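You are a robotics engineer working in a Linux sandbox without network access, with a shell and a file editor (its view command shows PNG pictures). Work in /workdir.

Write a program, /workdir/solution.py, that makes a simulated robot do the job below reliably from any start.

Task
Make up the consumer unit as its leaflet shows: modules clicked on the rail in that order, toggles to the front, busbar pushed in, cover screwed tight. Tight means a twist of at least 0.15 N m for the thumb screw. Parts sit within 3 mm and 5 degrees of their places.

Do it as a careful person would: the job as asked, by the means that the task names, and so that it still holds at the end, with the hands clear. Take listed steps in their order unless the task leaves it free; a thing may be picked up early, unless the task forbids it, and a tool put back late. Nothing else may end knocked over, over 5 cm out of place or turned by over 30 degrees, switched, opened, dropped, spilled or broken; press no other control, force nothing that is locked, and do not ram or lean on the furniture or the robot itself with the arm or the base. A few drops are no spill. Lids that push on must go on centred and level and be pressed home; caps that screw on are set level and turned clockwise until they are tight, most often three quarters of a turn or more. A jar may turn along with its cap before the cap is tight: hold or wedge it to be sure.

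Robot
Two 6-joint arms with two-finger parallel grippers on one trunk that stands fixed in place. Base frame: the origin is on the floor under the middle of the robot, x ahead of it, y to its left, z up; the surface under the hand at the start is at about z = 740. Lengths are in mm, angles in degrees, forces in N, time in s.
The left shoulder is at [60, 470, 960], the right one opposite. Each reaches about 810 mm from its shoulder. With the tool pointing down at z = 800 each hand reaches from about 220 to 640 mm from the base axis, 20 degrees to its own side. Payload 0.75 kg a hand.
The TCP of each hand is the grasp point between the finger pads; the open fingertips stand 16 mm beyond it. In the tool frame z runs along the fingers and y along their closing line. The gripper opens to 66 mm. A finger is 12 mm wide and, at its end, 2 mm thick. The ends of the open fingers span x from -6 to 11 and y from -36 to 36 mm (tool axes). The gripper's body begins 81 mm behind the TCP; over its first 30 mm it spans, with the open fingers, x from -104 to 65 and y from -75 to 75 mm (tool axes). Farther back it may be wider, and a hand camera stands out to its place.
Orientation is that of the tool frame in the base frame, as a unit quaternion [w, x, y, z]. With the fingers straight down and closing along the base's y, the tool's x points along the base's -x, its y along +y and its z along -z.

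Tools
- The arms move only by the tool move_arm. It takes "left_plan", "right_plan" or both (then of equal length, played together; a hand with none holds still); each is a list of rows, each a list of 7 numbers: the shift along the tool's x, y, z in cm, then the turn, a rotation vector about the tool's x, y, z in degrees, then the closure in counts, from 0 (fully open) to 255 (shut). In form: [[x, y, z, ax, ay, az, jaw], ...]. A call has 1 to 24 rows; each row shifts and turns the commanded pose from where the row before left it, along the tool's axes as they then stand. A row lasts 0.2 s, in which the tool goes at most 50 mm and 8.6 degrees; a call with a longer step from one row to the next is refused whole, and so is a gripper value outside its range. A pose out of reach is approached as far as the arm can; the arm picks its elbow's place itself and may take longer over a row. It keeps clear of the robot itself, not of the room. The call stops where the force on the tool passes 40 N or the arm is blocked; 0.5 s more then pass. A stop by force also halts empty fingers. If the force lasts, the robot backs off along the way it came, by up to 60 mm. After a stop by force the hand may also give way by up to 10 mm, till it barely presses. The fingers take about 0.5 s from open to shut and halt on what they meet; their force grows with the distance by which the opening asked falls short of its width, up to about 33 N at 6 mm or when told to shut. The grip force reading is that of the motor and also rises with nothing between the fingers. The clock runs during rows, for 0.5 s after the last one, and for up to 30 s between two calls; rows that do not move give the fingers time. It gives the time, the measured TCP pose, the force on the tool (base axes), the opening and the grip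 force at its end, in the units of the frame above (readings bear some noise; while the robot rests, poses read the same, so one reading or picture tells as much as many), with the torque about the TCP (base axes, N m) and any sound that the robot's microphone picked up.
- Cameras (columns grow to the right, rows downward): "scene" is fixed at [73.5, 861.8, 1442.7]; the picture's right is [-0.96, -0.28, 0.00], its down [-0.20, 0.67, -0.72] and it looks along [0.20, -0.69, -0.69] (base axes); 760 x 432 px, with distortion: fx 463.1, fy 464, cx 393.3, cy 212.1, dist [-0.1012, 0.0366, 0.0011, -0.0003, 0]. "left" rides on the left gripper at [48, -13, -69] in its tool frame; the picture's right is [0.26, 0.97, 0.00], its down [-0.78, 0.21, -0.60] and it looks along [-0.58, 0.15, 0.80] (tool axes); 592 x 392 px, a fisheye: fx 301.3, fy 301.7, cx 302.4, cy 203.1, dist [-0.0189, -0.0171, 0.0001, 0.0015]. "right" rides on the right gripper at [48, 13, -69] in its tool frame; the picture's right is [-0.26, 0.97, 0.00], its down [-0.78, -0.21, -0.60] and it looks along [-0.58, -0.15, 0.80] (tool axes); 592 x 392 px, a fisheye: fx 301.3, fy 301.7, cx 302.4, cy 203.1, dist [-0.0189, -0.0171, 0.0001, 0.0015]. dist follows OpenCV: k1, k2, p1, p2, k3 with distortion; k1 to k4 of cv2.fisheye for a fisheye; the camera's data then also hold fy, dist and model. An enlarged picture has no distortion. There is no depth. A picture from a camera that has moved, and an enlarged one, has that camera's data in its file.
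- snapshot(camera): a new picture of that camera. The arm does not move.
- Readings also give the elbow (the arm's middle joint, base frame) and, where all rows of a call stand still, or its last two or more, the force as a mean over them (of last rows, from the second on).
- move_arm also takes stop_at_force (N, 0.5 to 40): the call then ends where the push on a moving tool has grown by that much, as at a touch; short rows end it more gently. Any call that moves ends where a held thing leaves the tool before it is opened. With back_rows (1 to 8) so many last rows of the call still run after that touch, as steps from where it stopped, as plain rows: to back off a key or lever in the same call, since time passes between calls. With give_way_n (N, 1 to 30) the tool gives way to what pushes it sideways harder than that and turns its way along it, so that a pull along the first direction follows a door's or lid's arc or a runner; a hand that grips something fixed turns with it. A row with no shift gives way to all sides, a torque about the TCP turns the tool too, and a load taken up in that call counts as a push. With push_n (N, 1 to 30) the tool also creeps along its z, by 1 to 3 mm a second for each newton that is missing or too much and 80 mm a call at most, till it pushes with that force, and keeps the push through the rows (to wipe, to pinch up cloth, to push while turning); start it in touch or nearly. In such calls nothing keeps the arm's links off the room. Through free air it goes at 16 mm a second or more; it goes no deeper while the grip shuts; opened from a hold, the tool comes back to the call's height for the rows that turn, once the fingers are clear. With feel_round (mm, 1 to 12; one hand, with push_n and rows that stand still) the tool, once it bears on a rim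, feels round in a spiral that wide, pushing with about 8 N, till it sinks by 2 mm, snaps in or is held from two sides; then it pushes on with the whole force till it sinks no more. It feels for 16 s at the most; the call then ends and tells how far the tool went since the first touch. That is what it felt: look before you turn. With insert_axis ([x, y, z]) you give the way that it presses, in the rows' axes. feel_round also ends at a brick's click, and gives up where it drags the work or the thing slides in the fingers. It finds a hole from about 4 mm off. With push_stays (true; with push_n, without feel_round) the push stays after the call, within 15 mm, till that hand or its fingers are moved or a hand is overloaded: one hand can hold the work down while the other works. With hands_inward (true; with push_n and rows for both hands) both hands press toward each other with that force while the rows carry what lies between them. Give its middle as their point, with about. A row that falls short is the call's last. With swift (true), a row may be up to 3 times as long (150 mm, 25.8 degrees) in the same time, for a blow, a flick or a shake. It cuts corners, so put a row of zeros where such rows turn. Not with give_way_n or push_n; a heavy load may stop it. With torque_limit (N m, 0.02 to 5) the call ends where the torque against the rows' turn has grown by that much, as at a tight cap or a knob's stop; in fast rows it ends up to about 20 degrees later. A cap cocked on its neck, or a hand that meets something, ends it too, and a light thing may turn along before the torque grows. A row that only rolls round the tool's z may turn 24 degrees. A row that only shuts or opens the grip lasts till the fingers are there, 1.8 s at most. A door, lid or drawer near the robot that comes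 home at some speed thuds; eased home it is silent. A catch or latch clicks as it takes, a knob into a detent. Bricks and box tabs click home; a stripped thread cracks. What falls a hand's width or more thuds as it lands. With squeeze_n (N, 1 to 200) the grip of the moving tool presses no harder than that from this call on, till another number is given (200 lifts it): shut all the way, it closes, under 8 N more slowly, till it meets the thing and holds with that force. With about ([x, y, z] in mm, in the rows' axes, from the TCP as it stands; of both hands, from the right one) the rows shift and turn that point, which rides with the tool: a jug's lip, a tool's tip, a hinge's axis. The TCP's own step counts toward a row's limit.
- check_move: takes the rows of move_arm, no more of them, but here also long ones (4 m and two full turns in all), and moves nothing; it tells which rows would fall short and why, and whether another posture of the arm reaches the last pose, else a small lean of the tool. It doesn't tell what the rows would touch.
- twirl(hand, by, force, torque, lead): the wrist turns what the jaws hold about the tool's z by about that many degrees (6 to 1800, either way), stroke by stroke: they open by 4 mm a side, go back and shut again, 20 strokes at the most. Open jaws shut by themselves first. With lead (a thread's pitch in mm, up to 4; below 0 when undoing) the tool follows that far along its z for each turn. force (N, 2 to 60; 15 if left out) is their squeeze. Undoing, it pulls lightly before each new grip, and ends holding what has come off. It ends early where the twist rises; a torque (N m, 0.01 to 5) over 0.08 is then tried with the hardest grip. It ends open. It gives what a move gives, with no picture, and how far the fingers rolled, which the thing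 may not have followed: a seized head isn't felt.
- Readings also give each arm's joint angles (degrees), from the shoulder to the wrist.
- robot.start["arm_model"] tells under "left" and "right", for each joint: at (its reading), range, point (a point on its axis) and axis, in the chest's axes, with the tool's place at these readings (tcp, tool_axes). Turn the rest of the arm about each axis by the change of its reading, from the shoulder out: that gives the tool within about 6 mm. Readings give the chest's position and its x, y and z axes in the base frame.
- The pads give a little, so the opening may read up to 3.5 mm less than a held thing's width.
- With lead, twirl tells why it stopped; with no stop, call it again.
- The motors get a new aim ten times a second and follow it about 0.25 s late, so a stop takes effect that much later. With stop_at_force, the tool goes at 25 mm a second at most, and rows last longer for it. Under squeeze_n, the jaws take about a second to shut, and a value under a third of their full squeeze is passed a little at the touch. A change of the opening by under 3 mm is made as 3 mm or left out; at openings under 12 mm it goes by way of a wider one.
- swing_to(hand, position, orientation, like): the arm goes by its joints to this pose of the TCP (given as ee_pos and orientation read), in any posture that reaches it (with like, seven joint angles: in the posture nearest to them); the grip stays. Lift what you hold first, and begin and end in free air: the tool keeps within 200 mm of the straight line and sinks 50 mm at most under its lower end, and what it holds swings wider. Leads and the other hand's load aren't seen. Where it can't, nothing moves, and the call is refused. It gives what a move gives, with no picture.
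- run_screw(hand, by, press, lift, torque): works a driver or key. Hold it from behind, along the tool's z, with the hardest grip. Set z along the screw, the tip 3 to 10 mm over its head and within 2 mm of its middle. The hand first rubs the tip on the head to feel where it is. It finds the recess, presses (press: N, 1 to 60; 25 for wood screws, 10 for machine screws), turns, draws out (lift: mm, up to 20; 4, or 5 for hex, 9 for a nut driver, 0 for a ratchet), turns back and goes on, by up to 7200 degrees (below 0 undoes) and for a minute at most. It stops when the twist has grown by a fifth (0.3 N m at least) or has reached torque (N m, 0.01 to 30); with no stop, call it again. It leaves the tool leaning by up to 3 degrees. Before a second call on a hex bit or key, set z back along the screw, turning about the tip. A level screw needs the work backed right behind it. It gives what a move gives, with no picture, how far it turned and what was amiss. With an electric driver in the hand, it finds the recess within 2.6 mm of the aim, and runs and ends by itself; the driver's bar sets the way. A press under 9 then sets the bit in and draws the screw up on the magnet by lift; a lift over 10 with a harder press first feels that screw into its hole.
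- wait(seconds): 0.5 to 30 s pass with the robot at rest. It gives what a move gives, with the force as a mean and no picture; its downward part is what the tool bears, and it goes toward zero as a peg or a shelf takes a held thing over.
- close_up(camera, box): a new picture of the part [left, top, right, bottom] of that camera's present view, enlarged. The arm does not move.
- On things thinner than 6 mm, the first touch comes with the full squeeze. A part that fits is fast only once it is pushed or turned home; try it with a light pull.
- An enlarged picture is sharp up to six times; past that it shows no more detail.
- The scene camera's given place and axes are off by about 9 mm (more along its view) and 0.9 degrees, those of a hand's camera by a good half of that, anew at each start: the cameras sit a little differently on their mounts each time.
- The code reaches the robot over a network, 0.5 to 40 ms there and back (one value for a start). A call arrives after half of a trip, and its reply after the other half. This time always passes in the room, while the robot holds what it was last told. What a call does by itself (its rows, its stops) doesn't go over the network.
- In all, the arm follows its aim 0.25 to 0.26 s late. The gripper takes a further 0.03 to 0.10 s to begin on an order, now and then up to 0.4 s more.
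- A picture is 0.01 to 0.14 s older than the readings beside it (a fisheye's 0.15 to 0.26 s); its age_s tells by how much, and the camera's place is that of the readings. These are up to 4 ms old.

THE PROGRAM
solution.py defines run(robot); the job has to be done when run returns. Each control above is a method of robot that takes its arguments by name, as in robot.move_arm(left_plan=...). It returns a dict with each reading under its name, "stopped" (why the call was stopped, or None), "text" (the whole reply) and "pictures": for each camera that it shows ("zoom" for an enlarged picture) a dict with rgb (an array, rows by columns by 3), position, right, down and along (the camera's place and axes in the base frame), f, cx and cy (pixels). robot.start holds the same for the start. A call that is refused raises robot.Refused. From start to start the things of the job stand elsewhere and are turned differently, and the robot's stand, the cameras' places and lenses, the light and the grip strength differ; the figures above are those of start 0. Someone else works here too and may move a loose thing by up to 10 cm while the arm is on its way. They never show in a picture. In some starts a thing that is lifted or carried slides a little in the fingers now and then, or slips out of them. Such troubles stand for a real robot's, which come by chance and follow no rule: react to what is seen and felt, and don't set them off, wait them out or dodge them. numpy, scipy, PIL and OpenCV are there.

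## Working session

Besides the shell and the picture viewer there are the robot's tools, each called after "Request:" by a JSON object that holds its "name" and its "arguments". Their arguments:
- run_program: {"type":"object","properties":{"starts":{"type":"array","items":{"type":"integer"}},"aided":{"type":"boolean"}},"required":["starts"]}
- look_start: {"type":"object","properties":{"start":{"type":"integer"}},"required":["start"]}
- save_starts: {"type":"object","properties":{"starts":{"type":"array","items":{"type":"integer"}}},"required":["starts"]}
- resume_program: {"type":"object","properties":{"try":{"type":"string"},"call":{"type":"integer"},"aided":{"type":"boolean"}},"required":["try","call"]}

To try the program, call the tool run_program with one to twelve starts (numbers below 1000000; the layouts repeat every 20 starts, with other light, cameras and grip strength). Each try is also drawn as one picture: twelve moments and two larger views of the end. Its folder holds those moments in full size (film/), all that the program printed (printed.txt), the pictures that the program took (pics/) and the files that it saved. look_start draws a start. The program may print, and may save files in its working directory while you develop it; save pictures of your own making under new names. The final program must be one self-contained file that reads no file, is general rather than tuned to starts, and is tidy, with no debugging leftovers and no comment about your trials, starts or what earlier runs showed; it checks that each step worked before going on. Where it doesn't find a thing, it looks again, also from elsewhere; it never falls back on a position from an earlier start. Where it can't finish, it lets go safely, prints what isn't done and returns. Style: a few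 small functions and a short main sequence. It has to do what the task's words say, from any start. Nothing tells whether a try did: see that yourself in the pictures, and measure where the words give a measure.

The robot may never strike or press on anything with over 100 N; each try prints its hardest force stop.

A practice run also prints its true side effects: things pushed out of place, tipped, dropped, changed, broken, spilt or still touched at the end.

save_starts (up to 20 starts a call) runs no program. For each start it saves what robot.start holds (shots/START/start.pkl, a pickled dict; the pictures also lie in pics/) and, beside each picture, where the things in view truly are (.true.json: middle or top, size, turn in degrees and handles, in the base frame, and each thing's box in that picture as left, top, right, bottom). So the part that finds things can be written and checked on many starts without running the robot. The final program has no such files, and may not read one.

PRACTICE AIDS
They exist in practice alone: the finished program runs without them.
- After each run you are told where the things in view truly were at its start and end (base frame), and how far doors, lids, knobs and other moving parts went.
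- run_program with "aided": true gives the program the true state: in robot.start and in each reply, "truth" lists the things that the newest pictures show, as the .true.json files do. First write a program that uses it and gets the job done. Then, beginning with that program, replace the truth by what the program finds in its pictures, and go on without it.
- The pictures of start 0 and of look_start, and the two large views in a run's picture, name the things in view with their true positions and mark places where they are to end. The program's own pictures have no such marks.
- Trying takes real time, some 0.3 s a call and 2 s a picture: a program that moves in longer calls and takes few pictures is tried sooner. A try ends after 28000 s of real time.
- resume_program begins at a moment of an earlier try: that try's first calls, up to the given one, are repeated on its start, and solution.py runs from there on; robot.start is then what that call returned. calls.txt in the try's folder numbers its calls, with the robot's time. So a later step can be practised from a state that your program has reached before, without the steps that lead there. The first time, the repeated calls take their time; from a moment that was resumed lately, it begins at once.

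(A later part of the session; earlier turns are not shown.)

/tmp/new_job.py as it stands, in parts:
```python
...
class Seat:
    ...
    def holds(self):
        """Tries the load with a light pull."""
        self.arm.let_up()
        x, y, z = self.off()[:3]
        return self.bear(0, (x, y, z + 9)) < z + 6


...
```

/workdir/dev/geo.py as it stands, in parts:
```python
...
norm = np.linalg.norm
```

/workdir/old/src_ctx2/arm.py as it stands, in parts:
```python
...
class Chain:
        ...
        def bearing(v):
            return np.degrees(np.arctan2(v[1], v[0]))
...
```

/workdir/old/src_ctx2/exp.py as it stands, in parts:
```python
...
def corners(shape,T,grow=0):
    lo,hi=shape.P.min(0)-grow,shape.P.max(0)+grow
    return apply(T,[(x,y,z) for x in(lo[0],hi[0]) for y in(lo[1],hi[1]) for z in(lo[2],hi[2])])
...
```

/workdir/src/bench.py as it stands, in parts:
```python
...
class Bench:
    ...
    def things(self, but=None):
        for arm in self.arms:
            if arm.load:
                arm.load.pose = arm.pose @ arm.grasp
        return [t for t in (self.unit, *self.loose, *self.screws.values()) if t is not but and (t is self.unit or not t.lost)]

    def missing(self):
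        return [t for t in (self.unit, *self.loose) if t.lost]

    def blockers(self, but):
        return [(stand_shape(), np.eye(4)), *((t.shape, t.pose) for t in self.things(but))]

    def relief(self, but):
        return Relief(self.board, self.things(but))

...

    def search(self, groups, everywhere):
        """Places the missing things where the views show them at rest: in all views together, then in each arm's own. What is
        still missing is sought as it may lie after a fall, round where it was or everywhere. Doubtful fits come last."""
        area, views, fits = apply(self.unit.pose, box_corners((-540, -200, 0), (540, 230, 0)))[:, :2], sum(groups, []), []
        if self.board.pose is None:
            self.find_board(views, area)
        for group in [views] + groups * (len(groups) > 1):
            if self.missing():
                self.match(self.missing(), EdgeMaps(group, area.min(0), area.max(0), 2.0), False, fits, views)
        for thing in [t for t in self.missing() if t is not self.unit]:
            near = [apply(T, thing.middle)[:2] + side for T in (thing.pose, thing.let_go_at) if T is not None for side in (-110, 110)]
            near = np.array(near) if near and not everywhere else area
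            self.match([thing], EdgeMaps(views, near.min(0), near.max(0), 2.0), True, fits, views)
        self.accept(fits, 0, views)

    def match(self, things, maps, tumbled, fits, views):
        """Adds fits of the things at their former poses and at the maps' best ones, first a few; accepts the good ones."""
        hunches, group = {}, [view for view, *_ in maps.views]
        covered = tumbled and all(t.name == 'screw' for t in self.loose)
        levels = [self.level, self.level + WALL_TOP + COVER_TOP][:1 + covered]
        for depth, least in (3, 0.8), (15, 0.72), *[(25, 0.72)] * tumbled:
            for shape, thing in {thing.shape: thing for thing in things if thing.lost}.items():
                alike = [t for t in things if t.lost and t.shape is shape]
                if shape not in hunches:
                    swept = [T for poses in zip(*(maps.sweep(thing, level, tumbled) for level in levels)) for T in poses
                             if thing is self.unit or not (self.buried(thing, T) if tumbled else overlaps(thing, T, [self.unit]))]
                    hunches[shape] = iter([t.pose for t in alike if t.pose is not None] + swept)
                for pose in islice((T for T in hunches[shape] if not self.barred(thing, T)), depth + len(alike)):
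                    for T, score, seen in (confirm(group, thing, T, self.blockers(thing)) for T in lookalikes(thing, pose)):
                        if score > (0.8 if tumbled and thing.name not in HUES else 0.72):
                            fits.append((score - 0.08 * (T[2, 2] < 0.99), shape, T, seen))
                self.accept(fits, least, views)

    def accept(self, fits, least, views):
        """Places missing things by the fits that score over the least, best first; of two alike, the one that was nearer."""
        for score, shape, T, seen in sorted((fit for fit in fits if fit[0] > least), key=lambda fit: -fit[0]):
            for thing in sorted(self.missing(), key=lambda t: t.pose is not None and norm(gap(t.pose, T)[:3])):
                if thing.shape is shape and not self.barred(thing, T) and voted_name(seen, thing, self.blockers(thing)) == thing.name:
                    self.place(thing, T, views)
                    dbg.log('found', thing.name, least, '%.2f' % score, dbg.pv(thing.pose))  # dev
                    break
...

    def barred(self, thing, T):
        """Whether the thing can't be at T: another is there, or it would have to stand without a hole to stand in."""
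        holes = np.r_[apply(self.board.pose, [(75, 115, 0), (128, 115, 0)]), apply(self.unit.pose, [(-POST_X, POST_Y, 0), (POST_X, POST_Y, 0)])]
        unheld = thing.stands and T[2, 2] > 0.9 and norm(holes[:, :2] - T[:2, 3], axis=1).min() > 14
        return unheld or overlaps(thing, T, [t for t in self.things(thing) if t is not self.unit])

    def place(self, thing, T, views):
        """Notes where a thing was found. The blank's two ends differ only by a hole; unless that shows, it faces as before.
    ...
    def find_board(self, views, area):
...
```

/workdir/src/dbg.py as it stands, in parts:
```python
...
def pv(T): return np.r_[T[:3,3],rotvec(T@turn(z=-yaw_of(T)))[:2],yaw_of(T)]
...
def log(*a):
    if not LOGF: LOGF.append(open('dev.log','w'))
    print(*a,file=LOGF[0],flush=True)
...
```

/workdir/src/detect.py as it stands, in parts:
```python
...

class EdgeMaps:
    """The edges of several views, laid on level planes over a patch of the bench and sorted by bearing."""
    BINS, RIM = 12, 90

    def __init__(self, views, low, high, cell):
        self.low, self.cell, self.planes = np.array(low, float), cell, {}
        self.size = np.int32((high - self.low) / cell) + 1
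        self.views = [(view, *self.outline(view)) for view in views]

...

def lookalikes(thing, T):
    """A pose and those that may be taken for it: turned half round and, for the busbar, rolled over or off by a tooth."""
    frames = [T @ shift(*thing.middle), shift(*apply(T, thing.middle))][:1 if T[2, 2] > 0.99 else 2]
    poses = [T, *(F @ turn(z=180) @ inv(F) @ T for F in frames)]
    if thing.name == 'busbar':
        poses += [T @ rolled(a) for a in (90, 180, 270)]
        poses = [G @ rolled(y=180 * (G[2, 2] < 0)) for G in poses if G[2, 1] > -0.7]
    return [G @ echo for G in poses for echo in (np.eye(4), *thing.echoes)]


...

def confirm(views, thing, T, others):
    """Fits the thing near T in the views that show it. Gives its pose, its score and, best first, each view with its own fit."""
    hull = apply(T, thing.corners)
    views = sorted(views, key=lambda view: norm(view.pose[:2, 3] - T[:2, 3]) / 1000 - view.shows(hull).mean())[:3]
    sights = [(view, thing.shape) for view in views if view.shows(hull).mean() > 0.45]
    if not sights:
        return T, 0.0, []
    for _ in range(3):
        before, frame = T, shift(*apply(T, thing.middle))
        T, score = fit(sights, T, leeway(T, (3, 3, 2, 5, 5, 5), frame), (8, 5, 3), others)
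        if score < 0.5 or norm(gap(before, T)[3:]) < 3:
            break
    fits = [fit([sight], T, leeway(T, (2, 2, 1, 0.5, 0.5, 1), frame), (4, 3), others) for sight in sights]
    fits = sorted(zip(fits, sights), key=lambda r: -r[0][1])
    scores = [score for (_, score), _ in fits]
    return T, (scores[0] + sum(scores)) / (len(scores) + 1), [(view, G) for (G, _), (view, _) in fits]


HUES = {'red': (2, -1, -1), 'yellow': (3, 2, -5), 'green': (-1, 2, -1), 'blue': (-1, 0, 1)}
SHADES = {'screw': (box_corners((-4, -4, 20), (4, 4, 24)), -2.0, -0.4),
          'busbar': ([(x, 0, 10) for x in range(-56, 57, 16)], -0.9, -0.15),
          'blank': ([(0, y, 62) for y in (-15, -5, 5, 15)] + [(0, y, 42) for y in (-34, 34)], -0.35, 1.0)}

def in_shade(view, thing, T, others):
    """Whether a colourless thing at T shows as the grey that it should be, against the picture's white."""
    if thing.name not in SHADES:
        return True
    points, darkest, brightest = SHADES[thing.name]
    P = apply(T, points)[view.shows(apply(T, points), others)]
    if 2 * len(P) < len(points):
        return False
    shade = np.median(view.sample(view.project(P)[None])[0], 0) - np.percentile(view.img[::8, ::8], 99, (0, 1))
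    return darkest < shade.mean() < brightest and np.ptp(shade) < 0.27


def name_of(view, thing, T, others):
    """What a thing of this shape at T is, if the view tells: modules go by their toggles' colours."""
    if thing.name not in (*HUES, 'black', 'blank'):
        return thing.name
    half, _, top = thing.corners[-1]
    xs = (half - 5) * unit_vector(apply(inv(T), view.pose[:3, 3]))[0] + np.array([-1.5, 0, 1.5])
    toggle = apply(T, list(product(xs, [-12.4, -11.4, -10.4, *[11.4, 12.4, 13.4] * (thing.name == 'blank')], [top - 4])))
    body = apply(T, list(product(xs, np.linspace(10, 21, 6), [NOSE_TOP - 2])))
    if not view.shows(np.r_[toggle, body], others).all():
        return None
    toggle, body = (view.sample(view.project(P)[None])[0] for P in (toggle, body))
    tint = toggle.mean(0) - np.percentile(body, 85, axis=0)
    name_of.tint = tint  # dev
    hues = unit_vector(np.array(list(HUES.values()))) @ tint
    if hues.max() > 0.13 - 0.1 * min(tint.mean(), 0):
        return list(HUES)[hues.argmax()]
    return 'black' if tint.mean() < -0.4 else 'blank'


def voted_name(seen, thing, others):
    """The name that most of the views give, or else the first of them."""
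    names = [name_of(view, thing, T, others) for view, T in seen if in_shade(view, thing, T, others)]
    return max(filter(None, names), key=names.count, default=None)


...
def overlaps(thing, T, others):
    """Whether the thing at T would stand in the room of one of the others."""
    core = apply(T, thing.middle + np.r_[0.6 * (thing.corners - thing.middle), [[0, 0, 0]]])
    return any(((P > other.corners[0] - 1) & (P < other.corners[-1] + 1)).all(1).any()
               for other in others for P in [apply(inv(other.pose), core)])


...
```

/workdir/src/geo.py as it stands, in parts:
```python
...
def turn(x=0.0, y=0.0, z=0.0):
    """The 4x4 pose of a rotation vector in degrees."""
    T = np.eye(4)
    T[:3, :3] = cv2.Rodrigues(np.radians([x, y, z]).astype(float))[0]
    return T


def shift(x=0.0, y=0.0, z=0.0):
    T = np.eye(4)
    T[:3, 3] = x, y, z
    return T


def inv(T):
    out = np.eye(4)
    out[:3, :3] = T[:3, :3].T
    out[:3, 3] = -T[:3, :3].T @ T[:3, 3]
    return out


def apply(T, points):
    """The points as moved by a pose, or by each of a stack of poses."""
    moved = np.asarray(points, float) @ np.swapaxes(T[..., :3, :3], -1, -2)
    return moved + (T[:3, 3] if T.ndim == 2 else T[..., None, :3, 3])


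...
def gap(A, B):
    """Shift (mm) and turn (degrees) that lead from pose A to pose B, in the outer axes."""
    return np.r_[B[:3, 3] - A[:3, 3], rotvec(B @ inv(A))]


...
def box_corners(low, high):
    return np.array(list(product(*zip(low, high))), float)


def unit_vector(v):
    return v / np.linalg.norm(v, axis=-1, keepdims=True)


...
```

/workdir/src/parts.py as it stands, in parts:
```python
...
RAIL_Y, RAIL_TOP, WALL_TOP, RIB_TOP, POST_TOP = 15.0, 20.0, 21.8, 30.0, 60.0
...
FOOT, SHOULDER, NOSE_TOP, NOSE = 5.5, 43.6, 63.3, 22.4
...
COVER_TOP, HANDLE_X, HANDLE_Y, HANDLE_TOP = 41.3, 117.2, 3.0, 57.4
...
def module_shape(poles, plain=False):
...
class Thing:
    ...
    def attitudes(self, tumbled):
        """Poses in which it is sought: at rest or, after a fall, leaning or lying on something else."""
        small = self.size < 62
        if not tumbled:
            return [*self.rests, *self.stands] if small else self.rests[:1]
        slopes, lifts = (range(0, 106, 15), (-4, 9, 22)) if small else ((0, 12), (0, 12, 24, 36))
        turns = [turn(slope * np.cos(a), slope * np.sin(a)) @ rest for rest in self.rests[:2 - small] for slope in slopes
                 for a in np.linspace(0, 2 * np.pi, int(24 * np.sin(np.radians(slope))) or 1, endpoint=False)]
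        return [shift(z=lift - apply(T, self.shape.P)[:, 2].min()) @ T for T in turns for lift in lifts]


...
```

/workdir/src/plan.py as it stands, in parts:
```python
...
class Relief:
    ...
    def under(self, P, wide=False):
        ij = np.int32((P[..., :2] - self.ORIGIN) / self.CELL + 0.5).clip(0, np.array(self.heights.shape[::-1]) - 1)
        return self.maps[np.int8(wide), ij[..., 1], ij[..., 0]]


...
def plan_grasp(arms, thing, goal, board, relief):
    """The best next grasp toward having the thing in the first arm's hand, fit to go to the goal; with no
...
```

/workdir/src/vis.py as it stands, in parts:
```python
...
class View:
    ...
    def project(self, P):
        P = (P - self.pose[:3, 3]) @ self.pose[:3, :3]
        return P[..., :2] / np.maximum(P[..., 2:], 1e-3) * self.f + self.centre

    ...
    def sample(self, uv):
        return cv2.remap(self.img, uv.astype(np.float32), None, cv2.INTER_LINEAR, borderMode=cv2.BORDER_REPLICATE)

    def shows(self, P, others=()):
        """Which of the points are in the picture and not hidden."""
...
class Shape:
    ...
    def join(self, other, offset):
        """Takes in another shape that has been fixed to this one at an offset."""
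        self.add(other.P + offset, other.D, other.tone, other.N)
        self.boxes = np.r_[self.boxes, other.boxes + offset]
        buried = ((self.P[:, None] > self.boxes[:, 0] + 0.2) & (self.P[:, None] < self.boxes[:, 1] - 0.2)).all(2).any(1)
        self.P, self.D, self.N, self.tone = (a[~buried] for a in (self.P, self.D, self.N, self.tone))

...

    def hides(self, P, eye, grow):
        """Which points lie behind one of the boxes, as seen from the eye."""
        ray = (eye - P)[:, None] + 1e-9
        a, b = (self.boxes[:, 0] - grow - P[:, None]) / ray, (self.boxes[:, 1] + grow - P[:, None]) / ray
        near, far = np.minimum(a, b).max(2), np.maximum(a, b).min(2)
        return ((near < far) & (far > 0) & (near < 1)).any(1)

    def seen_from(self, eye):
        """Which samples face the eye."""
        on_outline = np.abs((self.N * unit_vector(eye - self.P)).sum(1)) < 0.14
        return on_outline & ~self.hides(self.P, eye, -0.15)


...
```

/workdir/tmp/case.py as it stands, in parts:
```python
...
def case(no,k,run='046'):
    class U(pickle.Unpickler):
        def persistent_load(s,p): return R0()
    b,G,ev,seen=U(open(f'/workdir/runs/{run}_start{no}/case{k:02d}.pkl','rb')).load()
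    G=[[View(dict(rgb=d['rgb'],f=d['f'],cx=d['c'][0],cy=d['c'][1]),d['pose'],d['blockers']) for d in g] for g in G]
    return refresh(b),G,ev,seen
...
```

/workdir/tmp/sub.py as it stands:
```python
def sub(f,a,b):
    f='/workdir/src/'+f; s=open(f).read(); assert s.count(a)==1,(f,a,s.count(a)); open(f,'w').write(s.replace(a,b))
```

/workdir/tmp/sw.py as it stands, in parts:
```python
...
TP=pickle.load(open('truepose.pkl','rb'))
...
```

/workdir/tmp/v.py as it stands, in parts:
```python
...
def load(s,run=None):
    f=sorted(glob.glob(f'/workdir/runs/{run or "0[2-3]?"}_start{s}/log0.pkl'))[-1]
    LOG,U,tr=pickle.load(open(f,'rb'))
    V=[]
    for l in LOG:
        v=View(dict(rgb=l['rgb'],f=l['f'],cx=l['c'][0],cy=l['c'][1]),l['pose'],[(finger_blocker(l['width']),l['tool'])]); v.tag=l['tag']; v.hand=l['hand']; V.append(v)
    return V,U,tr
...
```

```bash
cd /workdir; cp -r src old/src_046; cd tmp; cat sub.py; python3 - <<'E'
from sub import sub
import re
s=open('/workdir/src/detect.py').read()
a=s.index('class EdgeMaps:'); z=s.index('def lookalikes')
new='''def rays(view, uv):
    return np.c_[(uv - view.centre) / view.f, np.ones(len(uv))] @ view.pose[:3, :3].T


def outline(view, name):
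    """The view's mask of what the hand leaves free, and the pixels, directions and strengths of the edges there,
    weakest first. With a name, only the edges that border on the grey of that thing."""
    h, w = view.img.shape[:2]
    grid = np.stack(np.meshgrid(np.arange(4, w, 8), np.arange(4, h, 8)), -1)
    free = view.shows(view.pose[:3, 3] + 200 * rays(view, grid.reshape(-1, 2))).reshape(grid.shape[:2])
    free = cv2.resize(cv2.erode(np.float32(free), np.ones((3, 3))), (w, h))
    slope = np.stack([cv2.Sobel(view.img, cv2.CV_32F, 1 - k, k) / 4 for k in (0, 1)], -1)
    slope = np.take_along_axis(slope, norm(slope, axis=3).argmax(2)[..., None, None], 2)[:, :, 0]
    edges = cv2.Canny(np.int16(1000 * slope[..., 0]), np.int16(1000 * slope[..., 1]), 35, 50, L2gradient=True) * (free > 0.5)
    if name:
        _, darkest, brightest = SHADES.get(name, SHADES['blank'])
        edges *= cv2.dilate(np.uint8(is_grey(view, view.img, darkest - 0.5, brightest)), np.ones((5, 5)))
    v, u = np.nonzero(edges)
    size, along = norm(slope[v, u], axis=1), unit_vector(slope[v, u])[:, ::-1] * [1, -1]
    order = np.argsort(size)
    return free, np.c_[u, v][order], along[order], (size ** 2 / (size ** 2 + 0.08 ** 2))[order]


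class EdgeMaps:
    """The edges of several views, laid on level planes over a patch of the bench and sorted by bearing."""
    BINS, RIM = 12, 90

    def __init__(self, views, low, high, cell, name=None):
        self.low, self.cell, self.planes = np.array(low, float), cell, {}
        self.size = np.int32((high - self.low) / cell) + 1
        self.views = [(view, *outline(view, name)) for view in views]

    def bins(self, ways, rounded=np.round):
        return np.int32(rounded(np.arctan2(ways[..., 1], ways[..., 0]) / np.pi * self.BINS)) % self.BINS

    def plane(self, z):
        """By bearing and cell, from 0 to 4: how well the views agree on an edge at this height."""
        if z not in self.planes:
            w, h = self.size + 2 * self.RIM
            origin = self.low - self.RIM * self.cell
            total, cover = np.zeros((self.BINS, h, w), np.float32), np.zeros((h, w), np.float32)
            for view, free, uv, along, strength in self.views:
                eye, at, ahead = view.pose[:3, 3], rays(view, uv), rays(view, uv + along)
                a, b = ((eye + r * ((z - eye[2]) / r[:, 2:].clip(None, -0.2)) - [*origin, 0]) / self.cell for r in (at, ahead))
                ok = ((a[:, :2] > 0) & (a[:, :2] < [w - 1, h - 1])).all(1) & (at[:, 2] < -0.2)
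                marks = np.zeros_like(total)
                for rounded in np.floor, np.ceil:
                    marks[self.bins((b - a)[ok], rounded), np.int32(a[ok, 1] + 0.5), np.int32(a[ok, 0] + 0.5)] = strength[ok]
                total += [cv2.dilate(m, np.ones((3, 3))) for m in marks]
                K = np.array([[view.f, 0, view.centre[0]], [0, view.f, view.centre[1]], [0, 0, 1]])
                H = K @ view.pose[:3, :3].T @ np.c_[np.eye(3, 2) * self.cell, [*origin, z] - eye]
                cover += cv2.warpPerspective(free, H, (int(w), int(h)), flags=cv2.WARP_INVERSE_MAP)
            total /= cover.clip(1)
            self.planes[z] = np.uint8((total - 0.6 * cv2.blur(total.mean(0), (5, 5))).clip(0, 0.8) * 5 + 0.5)
        return self.planes[z]

    def totals(self, thing, level, tumbled):
        """Gives each of the thing's attitudes on a level, at each bearing, with the edges that it meets at each cell."""
        (w, h), shape = self.size, thing.shape
        for rest in thing.attitudes(tumbled):
            rest = shift(*-apply(rest, thing.middle)[:2], level) @ rest
            P, D = apply(rest, shape.P), shape.D @ rest[:3, :3].T
            seen = np.flatnonzero(shape.seen_from(apply(inv(rest), [0, 0, level + 350])) & (np.abs(D[:, 2]) < 0.75))
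            bearings = unit_vector(D[seen, :2])
            share = np.cumsum(1 / (np.abs(bearings @ bearings.T) > 0.9).sum(1) ** tumbled)
            seen = seen[np.searchsorted(share, np.linspace(0, share[-1], 60))]
            planes = [self.plane(z) for z in 2 * self.cell * np.round(P[seen, 2] / (2 * self.cell))]
            count = 2 * int((0.8 if tumbled else 1.6) * norm(P[seen, :2], axis=1).max() / self.cell + 6)
            for T in (turn(z=yaw) for yaw in np.linspace(0, 360, count, endpoint=False)):
                cells = np.int32(apply(T, P[seen])[:, :2] / self.cell + self.RIM + 0.5)
                total = np.zeros((h, w), np.uint8)
                for plane, k, (i, j) in zip(planes, self.bins(apply(T, D[seen])), cells):
                    total += plane[k, j:j + h, i:i + w]
                yield T @ rest, total

    def at(self, j, i):
        return shift(*(self.low + self.cell * np.array([i, j])))

    def sweep(self, thing, level):
        """The poses of the thing at rest on a level, best first by the edges that they meet."""
        best, which, poses = np.zeros(self.size[::-1], np.float32), np.zeros(self.size[::-1], int), []
        for T, total in self.totals(thing, level, False):
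            better = total > best
            best[better], which[better] = total[better], len(poses)
            poses.append(T)
        rank = best + cv2.GaussianBlur(best, (0, 0), 1) / 240
        j, i = np.nonzero(rank == cv2.dilate(rank, np.ones((7, 7))))
        order = np.argsort(-rank[j, i])[:400]
        return [self.at(j, i) @ poses[which[j, i]] for j, i in zip(j[order], i[order])]

    def distances(self, free, uv, along):
        """By bearing and pixel, how far off the nearest edge is; not a number where the view shows nothing."""
        plain = np.ones((self.BINS, *free.shape), np.uint8)
        for rounded in np.floor, np.ceil:
            plain[self.bins(along, rounded), uv[:, 1], uv[:, 0]] = 0
        far = np.array([cv2.distanceTransform(p, cv2.DIST_L2, 3) for p in plain])
        far[:, free < 0.5] = far[:, [0, -1]] = far[:, :, [0, -1]] = np.nan
        return far

    def rater(self, thing, relief, rng):
        """A function that rates many poses at once, by the edges near their outlines, less their share sunk in the relief."""
        shape, ways = thing.shape, unit_vector(rng.normal(size=(300, 3)))
        facing = [np.flatnonzero(shape.seen_from(thing.middle + 350 * way) & (np.abs(shape.D @ way) < 0.85)) for way in ways]
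        facing = np.array([seen[np.int32(np.linspace(0, len(seen) - 1, 40))] for seen in facing])
        core = rng.uniform(*thing.corners[[0, -1]], (2000, 3))
        core = core[shape.holds(core, -4)][:24]
        sights = [(view, self.distances(free, uv, along)) for view, free, uv, along, _ in self.views]

        def rate(poses, blur):
            misses, inner = [], apply(poses, core)
            for view, far in sights:
                seen = facing[(np.einsum('nij,ni->nj', poses[:, :3, :3], view.pose[:3, 3] - poses[:, :3, 3]) @ ways.T).argmax(1)]
                a, b = view.project(apply(poses, shape.P[seen])), view.project(apply(poses, (shape.P + shape.D)[seen]))
                u, v = np.moveaxis(np.int32(a.clip(0, np.array(far.shape[:0:-1]) - 1) + 0.5), 2, 0)
                misses.append(far[self.bins(b - a), v, u])
            near = 1 / (1 + (np.hstack(misses) / blur) ** 2)
            return (np.nansum(near, 1) + 4) / (np.isfinite(near).sum(1) + 20) - 0.5 * (inner[..., 2] < relief.under(inner) - 4).mean(1)

        return rate

    def rummage(self, thing, levels, relief):
        """The poses in which the thing may lie after a fall, best first: each attitude starts at its best cell, and the
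        better of them, ever fewer, are improved by random steps."""
        rng, marks = np.random.default_rng(0), apply(thing.twins, thing.corners[[0, 3, 5]]).mean(0)
        rate = self.rater(thing, relief, rng)
        poses = np.array([self.at(*divmod(total.argmax(), self.size[0])) @ T for level in levels for T, total in self.totals(thing, level, True)])
        for keep, blur, step, steps in (1500, 3, 3, 12), (400, 2.2, 2, 30), (100, 1.5, 1.2, 60), (60, 1.5, 0, 0):
            poses = poses[np.argsort(-rate(poses, blur))]
            unlike = np.unique(np.round(2.3 * apply(poses, marks).reshape(-1, 9) / thing.size), axis=0, return_index=True)[1]
            poses = poses[np.sort(unlike)[:keep]]
            rating = rate(poses, blur)
            for _ in range(steps):
                moves, tried = step * rng.normal(size=(len(poses), 6)) * rng.uniform(0.3, 1.5, (len(poses), 1)), poses.copy()
                tried[:, :3, :3] = Rotation.from_rotvec(moves[:, 3:] * [2, 2, 1.3] / thing.size).as_matrix() @ poses[:, :3, :3]
                tried[:, :3, 3] += moves[:, :3] * [0.6, 0.6, 1] + (poses - tried)[:, :3, :3] @ thing.middle
                rated = rate(tried, blur)
                poses[rated > rating], rating = tried[rated > rating], np.maximum(rated, rating)
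        return list(poses)


'''
s=s[:a]+new+s[z:]
# the shades come first
a=s.index("HUES = {"); z=s.index("def in_shade")
consts=s[a:z]; s=s[:a]+s[z:]
s=s.replace("def rays(view, uv):",consts+'''def is_grey(view, colours, darkest, brightest):
    """Which of the view's colours are greys within that range, against the picture's white."""
    shade = colours - np.percentile(view.img[::8, ::8], 99, (0, 1))
    return (darkest < shade.mean(-1)) & (shade.mean(-1) < brightest) & (np.ptp(shade, axis=-1) < 0.27)


def rays(view, uv):''')
open('/workdir/src/detect.py','w').write(s)
sub('detect.py','''    """Whether a colourless thing at T shows as the grey that it should be, against the picture's white."""''','''    """Whether a colourless thing at T shows as the grey that it should be."""''')
sub('detect.py','''    if 2 * len(P) < len(points):
        return False
    shade = np.median(view.sample(view.project(P)[None])[0], 0) - np.percentile(view.img[::8, ::8], 99, (0, 1))
    return darkest < shade.mean() < brightest and np.ptp(shade) < 0.27
''','''    return 2 * len(P) >= len(points) and is_grey(view, np.median(view.sample(view.project(P)[None])[0], 0), darkest, brightest)
''')
sub('vis.py','''        buried = ((self.P[:, None] > self.boxes[:, 0] + 0.2) & (self.P[:, None] < self.boxes[:, 1] - 0.2)).all(2).any(1)
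''','''        buried = self.holds(self.P, -0.2)
''')
sub('vis.py','''    def hides(self, P, eye, grow):''','''    def holds(self, P, grow):
        """Which points lie in one of the boxes."""
        return ((P[:, None] > self.boxes[:, 0] - grow) & (P[:, None] < self.boxes[:, 1] + grow)).all(2).any(1)

    def hides(self, P, eye, grow):''')
sub('parts.py','''        small = self.size < 62
        if not tumbled:
            return [*self.rests, *self.stands] if small else self.rests[:1]
        slopes, lifts = (range(0, 106, 15), (-4, 9, 22)) if small else ((0, 12), (0, 12, 24, 36))
        turns = [turn(slope * np.cos(a), slope * np.sin(a)) @ rest for rest in self.rests[:2 - small] for slope in slopes
                 for a in np.linspace(0, 2 * np.pi, int(24 * np.sin(np.radians(slope))) or 1, endpoint=False)]
''','''        if not tumbled:
            return [*self.rests, *self.stands] if self.size < 62 else self.rests[:1]
        slopes, lifts = (range(0, 181, 20), (-4, 9, 22)) if self.size < 100 else ((0, 12, 24), (0, 12, 24, 36))
        turns = [turn(slope * np.cos(a), slope * np.sin(a)) for slope in slopes
                 for a in np.linspace(0, 2 * np.pi, int(18 * np.sin(np.radians(slope))) or 1, endpoint=False)]
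''')
s=open('/workdir/src/bench.py').read()
a=s.index("    def search(self"); z=s.index("    def barred(")
s=s[:a]+'''    def search(self, groups, everywhere):
        """Places the missing things where the views show them at rest: in all views together, then in each arm's own. What is
        still missing is sought as it may lie after a fall, round where it was or everywhere. Doubtful fits come last."""
        area, views, fits = apply(self.unit.pose, box_corners((-540, -200, 0), (540, 230, 0)))[:, :2], sum(groups, []), []
        if self.board.pose is None:
            self.find_board(views, area)
        for group in [views] + groups * (len(groups) > 1):
            if self.missing():
                maps = EdgeMaps(group, area.min(0), area.max(0), 2.0)
                self.match(self.missing(), lambda thing: self.resting(maps, thing), group, fits, views)
        patches = apply(self.unit.pose, list(product(range(-440, 441, 176), (-85, 100), [30]))) if everywhere else []
        for thing in self.loose:
            for patch in *(apply(T, thing.middle) for T in (thing.let_go_at, thing.pose) if T is not None), *patches:
                group = best_views(views, patch + box_corners((-50, -50, 0), (50, 50, 0)), 4)
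                if thing.lost and group:
                    self.match([thing], lambda thing: self.fallen(group, thing, patch), group, fits, views, 0.08 * (thing.name not in HUES))
        self.accept(fits, 0, views)

    def resting(self, maps, thing):
        return [T for T in maps.sweep(thing, self.level) if thing is self.unit or not overlaps(thing, T, [self.unit])]

    def fallen(self, views, thing, near):
        covered = all(t.name == 'screw' for t in self.loose)
        maps = EdgeMaps(views, near[:2] - 110, near[:2] + 110, 3.0, thing.name)
        return maps.rummage(thing, [self.level, self.level + WALL_TOP + COVER_TOP][:1 + covered], self.relief(thing))

    def match(self, things, guess, group, fits, views, doubt=0.0):
        """Adds the group's fits of the things at their former poses and at guessed ones, first a few; accepts the good ones."""
        hunches = {}
        for depth, least in (3, 0.8), (20, 0.72):
            for shape, thing in {thing.shape: thing for thing in things if thing.lost}.items():
                alike = [t for t in things if t.lost and t.shape is shape]
                if shape not in hunches:
                    hunches[shape] = iter([t.pose for t in alike if t.pose is not None] + guess(thing))
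                for pose in islice((T for T in hunches[shape] if not self.barred(thing, T)), depth + len(alike)):
                    for T, score, seen in (confirm(group, thing, T, self.blockers(thing)) for T in lookalikes(thing, pose)):
                        if score > 0.72 + doubt:
                            fits.append((score - 0.08 * (T[2, 2] < 0.99), shape, T, seen))
                self.accept(fits, least, views)

    def accept(self, fits, least, views):
        """Places missing things by the fits that score over the least, best first; of two alike, the one that was nearer.
        At the very last, a module that hides its toggle is taken for the one that was lost nearby."""
        for score, shape, T, seen in sorted((fit for fit in fits if fit[0] > least), key=lambda fit: -fit[0]):
            for thing in sorted(self.missing(), key=lambda t: t.pose is not None and norm(gap(t.pose, T)[:3])):
                if thing.shape is shape and not self.barred(thing, T):
                    name = voted_name(seen, thing, self.blockers(thing))
                    likely = not least and score > 0.75 and thing.name in TOPS and thing.pose is not None and norm(gap(thing.pose, T)[:2]) < 170
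                    if name == thing.name or likely and name is None:
                        self.place(thing, T, views)
                        dbg.log('found', thing.name, name, least, '%.2f' % score, dbg.pv(thing.pose))  # dev
                        break

'''+s[z:]
open('/workdir/src/bench.py','w').write(s)
sub('detect.py','''def confirm(views, thing, T, others):
    """Fits the thing near T in the views that show it. Gives its pose, its score and, best first, each view with its own fit."""
    hull = apply(T, thing.corners)
    views = sorted(views, key=lambda view: norm(view.pose[:2, 3] - T[:2, 3]) / 1000 - view.shows(hull).mean())[:3]
    sights = [(view, thing.shape) for view in views if view.shows(hull).mean() > 0.45]
''','''def best_views(views, points, count):
    """The views that show the points best, if they show about half of them at least."""
    views = [view for view in views if view.shows(points).mean() > 0.45]
    return sorted(views, key=lambda view: norm(view.pose[:2, 3] - points.mean(0)[:2]) / 1000 - view.shows(points).mean())[:count]


def confirm(views, thing, T, others):
    """Fits the thing near T in the views that show it. Gives its pose, its score and, best first, each view with its own fit."""
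    sights = [(view, thing.shape) for view in best_views(views, apply(T, thing.corners), 3)]
''')
sub('detect.py',"SHADES = {","TOPS = *HUES, 'black', 'blank'\nSHADES = {")
sub('detect.py',"    if thing.name not in (*HUES, 'black', 'blank'):","    if thing.name not in TOPS:")
sub('detect.py','''    if not view.shows(np.r_[toggle, body], others).all():
''','''    over_nose = apply(T, [(xs[1], -11.4, NOSE_TOP + 4)])
    if not view.shows(np.r_[toggle, body], others).all() or not view.shows(over_nose, [(module_shape(round(half / 9), True), T)]).all():
''')
E
cat > ev.py <<'E'
from sw import *
import dbg,os
def one(c):
    no,k=c; b,G,ev,seen=case(no,k); L=[]; dbg.log=lambda *a:L.append(' '.join(map(str,a)))
    miss=b.missing(); t=time.process_time(); b.search(G,ev); out=[]
    for th in miss:
        tr=[(near2(th,T,th.pose),c) for nm,c,T,s,*_ in TP.get((no,k),[]) if nm==th.name]
        if th.lost: out.append(th.name+' LOST')
        elif th.pose[2,2]<.999 or len(miss)<3: out.append(th.name+' %s'%(min([round(x[0]) for x in tr]) if tr else pv(th.pose)[:3].round()))
    print(no,k,len(sum(G,[])),out,'t %.0f'%(time.process_time()-t),[l[:34] for l in L if len(miss)<3],flush=True)
def near2(th,T,G): return norm(apply(T,th.corners)-apply(G,th.corners),axis=1).max()
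if __name__=='__main__':
    C=[tuple(map(int,a.split(':'))) for a in sys.argv[1:]] or list(TP)
    with Pool(2) as p: p.map(one,C,1)
E
export OMP_NUM_THREADS=1 OPENBLAS_NUM_THREADS=1; time timeout 570 python3 ev.py
```

```text
def sub(f,a,b):
    f='/workdir/src/'+f; s=open(f).read(); assert s.count(a)==1,(f,a,s.count(a)); open(f,'w').write(s.replace(a,b))
200 2 3 ['black [268. -77. 748.]'] t 2 ['found black black 0.8 0.93 [268.37']
200 1 3 ['red [335. -20. 748.]'] t 2 ['found red red 0.8 0.95 [334.64 -19']
200 3 3 ['blue [345. -22. 748.]'] t 2 ['found blue blue 0.8 0.92 [344.77 -']
200 5 3 ['yellow LOST'] t 34 []
201 1 3 ['red [373. 353. 763.]'] t 11 ['found red red 0.8 0.87 [373.12 352']
201 2 3 ['black 2'] t 2 ['found black black 0.8 0.81 [ 357.8']
201 3 3 ['blue [493. 479. 748.]'] t 1 ['found blue blue 0.8 0.90 [492.76 4']
201 4 3 ['yellow [ 464. -116.  748.]'] t 4 ['found yellow yellow 0.72 0.78 [ 46']
200 6 8 ['yellow LOST', 'screw [462.  22. 762.]'] t 53 []
203 1 3 ['blue 4'] t 2 ['found blue blue 0.8 0.84 [401.92  ']
201 5 3 ['blue 85'] t 26 ['found blue None 0 0.81 [ 233.88   ']
203 2 8 ['blue 3', 'blue 11', 'green 1'] t 39 []
203 5 3 ['blue 1', 'blue 3'] t 36 ['found blue blue 0.72 0.76 [201.38 ', 'found blue None 0 0.78 [296.37 297']
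203 8 3 ['yellow 5'] t 25 ['found yellow yellow 0 0.69 [351.08']
203 6 8 ['blue 84', 'blue 211', 'busbar [460. 352. 750.]'] t 53 []
204 1 3 ['black 1'] t 13 ['found black black 0.8 0.84 [270.15']
204 2 3 ['blue LOST'] t 26 []
206 1 3 ['yellow [210. -77. 747.]'] t 7 ['found yellow yellow 0.72 0.74 [ 21']
206 3 3 ['blue [ 276. -226.  747.]'] t 2 ['found blue blue 0.8 0.85 [ 275.64 ']
206 5 3 ['green [ 407. -124.  747.]'] t 2 ['found green green 0.8 0.86 [ 406.5']
204 9 3 ['blue 1', 'blue LOST'] t 40 ['found blue blue 0.72 0.78 [ 209.06']
209 1 3 ['blue LOST'] t 27 []
209 8 3 ['blue LOST', 'blue 11'] t 32 ['found blue blue 0.72 0.73 [287.63 ']
212 1 3 ['red 15'] t 12 ['found red red 0.8 0.82 [437.96  94']
212 2 3 ['black 0'] t 16 ['found black black 0.72 0.80 [363.1']
212 5 3 ['blue [250.  66. 748.]'] t 2 ['found blue blue 0.8 0.88 [ 249.9  ']
212 7 3 ['yellow 1'] t 19 ['found yellow yellow 0.72 0.74 [ 39']
212 3 8 ['black 1', 'busbar [491. 279. 750.]'] t 44 []
214 1 3 ['blue 3'] t 19 ['found blue blue 0.72 0.80 [ 394.49']
212 8 8 ['yellow 11', 'yellow 239'] t 48 []
214 3 3 ['yellow 7'] t 30 ['found yellow yellow 0 0.71 [251.89']
214 10 3 ['yellow 147', 'yellow 3'] t 24 ['found yellow yellow 0.8 0.80 [251.', 'found yellow None 0 0.82 [ 414.87 ']
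215 1 3 ['blue 1'] t 16 ['found blue blue 0.72 0.79 [331.47 ']
214 4 8 ['yellow 1', 'blue 25', 'yellow LOST', 'screw [490.  21. 759.]'] t 56 []
215 3 3 ['yellow 3'] t 10 ['found yellow yellow 0.8 0.84 [ 340']
215 7 3 ['blue 0'] t 10 ['found blue blue 0.8 0.82 [ 410.55 ']
215 8 3 ['green 18'] t 7 ['found green green 0.72 0.77 [ 353.']
216 1 3 ['black [ 266. -122.  747.]'] t 2 ['found black black 0.8 0.84 [ 266.0']
216 2 3 ['blue 0'] t 11 ['found blue blue 0.8 0.83 [267.58 -']
216 4 3 ['yellow [ 401. -272.  747.]'] t 1 ['found yellow yellow 0.8 0.84 [ 400']
216 5 3 ['green [338. -87. 747.]'] t 2 ['found green green 0.8 0.90 [337.8 ']
216 6 3 ['yellow [263. -62. 747.]'] t 2 ['found yellow yellow 0.8 0.82 [263.']
215 4 8 ['yellow LOST', 'yellow 2', 'busbar [451. 392. 748.]'] t 49 []
218 1 3 ['black [379. 120. 771.]'] t 13 ['found black black 0.8 0.83 [ 379.4']
218 2 3 ['blue [ 320. -100.  748.]'] t 2 ['found blue blue 0.8 0.81 [ 320.21 ']
218 3 3 ['yellow [358. 128. 762.]'] t 16 ['found yellow yellow 0.72 0.77 [358']
218 4 3 ['blue 149'] t 25 ['found blue None 0 0.77 [358.57  -3']
218 7 3 ['blue [310. -72. 748.]'] t 2 ['found blue blue 0.8 0.86 [309.64 -']
219 1 3 ['yellow 4'] t 11 ['found yellow yellow 0.8 0.83 [ 311']
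219 2 3 ['blue [304. 306. 759.]'] t 10 ['found blue blue 0.8 0.86 [304.37 3']
218 5 8 ['blue 23', 'yellow 11'] t 38 []
219 3 3 ['green [304. 290. 764.]'] t 12 ['found green green 0.8 0.85 [303.74']
219 5 3 ['green 2'] t 2 ['found green green 0.8 0.86 [ 257.9']
219 4 3 ['yellow 0'] t 11 ['found yellow yellow 0.8 0.80 [302.']
real	8m8.243s
user	16m0.456s
sys	0m4.683s
```

```bash
cd /workdir/tmp; cat > dg.py <<'E'
from sw import *
for no,k,nm,T in pickle.load(open('cases.pkl','rb')):
    b,G,ev,seen=case(no,k); V=sum(G,[]); th=min([t for t in b.missing() if t.name==nm],key=lambda t:norm(t.pose[:2,3]-T[:2,3]))
    H,s,sn=confirm(V,th,T,b.blockers(th)); N=[]
    for v,X in sn:
        name_of.tint=None; N.append((name_of(v,th,X,b.blockers(th)),None if name_of.tint is None else name_of.tint.round(2).tolist()))
    ov=[t.name for t in b.things(th) if t is not b.unit and overlaps(th,H,[t])]
    rel=b.relief(th); g=shift(18,RAIL_Y,SEAT_Z); 
    th.pose=H
    for a in b.arms: a.load=None
    pl=plan_grasp(b.arms,th,b.unit.pose@g,b.board,rel)
    print(no,k,nm,'up %.2f'%H[2,2],'%.2f'%s,'overlaps',ov,'plan',bool(pl),N)
E
time python3 dg.py
```

```text
200 5 yellow up 0.00 0.85 overlaps ['yellow'] plan True [(None, None), (None, None), (None, None)]
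201 2 black up -0.06 0.88 overlaps [] plan True [('black', [-0.44999998807907104, -0.5099999904632568, -0.6200000047683716]), ('black', [-0.6499999761581421, -0.7200000286102295, -0.8100000023841858]), ('black', [-0.5899999737739563, -0.6499999761581421, -0.7400000095367432])]
201 5 blue up -0.69 0.89 overlaps [] plan False [(None, None), (None, None), (None, None)]
203 1 blue up -0.02 0.93 overlaps [] plan True [('blue', [-1.0399999618530273, -0.699999988079071, -0.2199999988079071]), ('blue', [-1.1799999475479126, -0.7900000214576721, -0.2800000011920929]), ('blue', [-0.8399999737739563, -0.6100000143051147, -0.1899999976158142])]
203 5 blue up 0.93 0.84 overlaps [] plan True [('blue', [-1.0499999523162842, -0.6700000166893005, -0.18000000715255737]), ('blue', [-1.0700000524520874, -0.6899999976158142, -0.20999999344348907]), (None, None)]
203 5 blue up 0.00 0.85 overlaps [] plan True [(None, None), (None, None), (None, None)]
203 8 yellow up 0.99 0.79 overlaps [] plan True [('yellow', [-0.029999999329447746, -0.1899999976158142, -1.1699999570846558]), ('yellow', [-0.029999999329447746, -0.1899999976158142, -1.25]), ('yellow', [-0.029999999329447746, -0.1899999976158142, -1.2000000476837158])]
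204 1 black up 0.66 0.92 overlaps [] plan True [('black', [-1.0399999618530273, -1.0499999523162842, -1.0399999618530273]), ('black', [-1.0700000524520874, -1.090000033378601, -1.0800000429153442]), ('black', [-1.090000033378601, -1.100000023841858, -1.090000033378601])]
204 2 blue up 0.67 0.89 overlaps ['yellow'] plan True [('blue', [-1.0499999523162842, -0.6499999761581421, -0.14000000059604645]), ('blue', [-0.8600000143051147, -0.5099999904632568, -0.029999999329447746]), ('blue', [-0.800000011920929, -0.44999998807907104, 0.03999999910593033])]
204 9 blue up 0.68 0.90 overlaps ['yellow'] plan True [('blue', [-0.8399999737739563, -0.46000000834465027, 0.019999999552965164]), ('blue', [-1.0099999904632568, -0.6299999952316284, -0.11999999731779099]), ('blue', [-1.0499999523162842, -0.6600000262260437, -0.14000000059604645])]
204 9 blue up -0.00 0.86 overlaps [] plan True [('blue', [-1.9500000476837158, -1.659999966621399, -1.2400000095367432]), ('blue', [-1.899999976158142, -1.6200000047683716, -1.2300000190734863]), ('blue', [-1.809999942779541, -1.559999942779541, -1.159999966621399])]
209 1 blue up 0.85 0.90 overlaps ['yellow'] plan True [('blue', [-1.2000000476837158, -0.8600000143051147, -0.38999998569488525]), ('blue', [-1.2200000286102295, -0.8600000143051147, -0.3799999952316284]), ('blue', [-1.190000057220459, -0.8299999833106995, -0.3400000035762787])]
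209 8 blue up 0.84 0.91 overlaps ['yellow'] plan True [('blue', [-1.1200000047683716, -0.75, -0.30000001192092896]), ('blue', [-1.1399999856948853, -0.7400000095367432, -0.27000001072883606]), ('blue', [-1.0, -0.6700000166893005, -0.23999999463558197])]
212 2 black up 0.99 0.88 overlaps [] plan True [('black', [-1.0700000524520874, -1.0700000524520874, -1.0299999713897705]), ('black', [-1.1299999952316284, -1.1299999952316284, -1.090000033378601]), ('black', [-1.0199999809265137, -1.0299999713897705, -0.9900000095367432])]
212 7 yellow up 0.73 0.82 overlaps [] plan True [('yellow', [0.05999999865889549, -0.10999999940395355, -1.1399999856948853]), ('yellow', [-0.03999999910593033, -0.20000000298023224, -1.2200000286102295]), ('yellow', [0.009999999776482582, -0.15000000596046448, -1.1399999856948853])]
214 1 blue up 0.87 0.85 overlaps [] plan True [('blue', [-0.9100000262260437, -0.5799999833106995, -0.14000000059604645]), ('blue', [-0.9900000095367432, -0.6299999952316284, -0.1599999964237213]), ('blue', [-1.0499999523162842, -0.7099999785423279, -0.2199999988079071])]
214 3 yellow up 0.26 0.90 overlaps ['yellow'] plan False [(None, None), (None, None), ('yellow', [0.10999999940395355, -0.05999999865889549, -1.0800000429153442])]
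214 10 yellow up 0.27 0.88 overlaps [] plan True [('yellow', [0.05999999865889549, -0.05000000074505806, -0.7300000190734863]), ('yellow', [0.10000000149011612, -0.009999999776482582, -0.75]), ('yellow', [0.009999999776482582, -0.10000000149011612, -0.7200000286102295])]
214 10 yellow up 0.96 0.79 overlaps [] plan True [(None, None), ('yellow', [-0.009999999776482582, -0.1599999964237213, -1.0499999523162842])]
215 1 blue up 0.96 0.87 overlaps [] plan True [('blue', [-1.0299999713897705, -0.6800000071525574, -0.18000000715255737]), ('blue', [-1.0700000524520874, -0.6899999976158142, -0.20000000298023224]), ('blue', [-0.9700000286102295, -0.6600000262260437, -0.20000000298023224])]
215 3 yellow up -0.52 0.92 overlaps [] plan True [('yellow', [-0.019999999552965164, -0.1899999976158142, -1.100000023841858]), (None, None), (None, None)]
215 7 blue up 0.53 0.90 overlaps [] plan True [('blue', [-1.2000000476837158, -0.9200000166893005, -0.4699999988079071]), ('blue', [-1.1399999856948853, -0.8199999928474426, -0.3400000035762787]), ('blue', [-1.090000033378601, -0.7400000095367432, -0.25])]
215 8 green up -0.01 0.91 overlaps [] plan True [('green', [-0.800000011920929, -0.4000000059604645, -0.8100000023841858]), ('green', [-0.7900000214576721, -0.3799999952316284, -0.7799999713897705]), ('green', [-0.8799999952316284, -0.3700000047683716, -0.8199999928474426])]
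216 2 blue up 0.58 0.91 overlaps [] plan True [('blue', [-0.9200000166893005, -0.5400000214576721, -0.05000000074505806]), ('blue', [-1.0, -0.6399999856948853, -0.14000000059604645]), ('blue', [-1.0199999809265137, -0.6600000262260437, -0.18000000715255737])]
218 4 blue up 0.92 0.84 overlaps ['yellow'] plan True [('blue', [-1.0800000429153442, -0.6499999761581421, -0.15000000596046448]), ('blue', [-0.8999999761581421, -0.6200000047683716, -0.20000000298023224]), ('blue', [-0.8199999928474426, -0.550000011920929, -0.1599999964237213])]
219 1 yellow up 0.06 0.91 overlaps [] plan True [('yellow', [-0.05999999865889549, -0.25, -1.190000057220459]), ('yellow', [-0.20000000298023224, -0.3799999952316284, -1.3200000524520874]), ('yellow', [-0.09000000357627869, -0.27000001072883606, -1.2200000286102295])]
219 4 yellow up 0.37 0.88 overlaps [] plan True [('yellow', [-0.05999999865889549, -0.23000000417232513, -1.2599999904632568]), ('yellow', [-0.029999999329447746, -0.20000000298023224, -1.2100000381469727]), ('yellow', [-0.09000000357627869, -0.27000001072883606, -1.340000033378601])]
219 5 green up 0.02 0.95 overlaps [] plan True [('green', [-0.5299999713897705, -0.28999999165534973, -0.5799999833106995]), ('green', [-0.5099999904632568, -0.27000001072883606, -0.5699999928474426]), ('green', [-0.6700000166893005, -0.33000001311302185, -0.6899999976158142])]
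real	0m33.646s
user	0m36.659s
sys	0m0.112s
```

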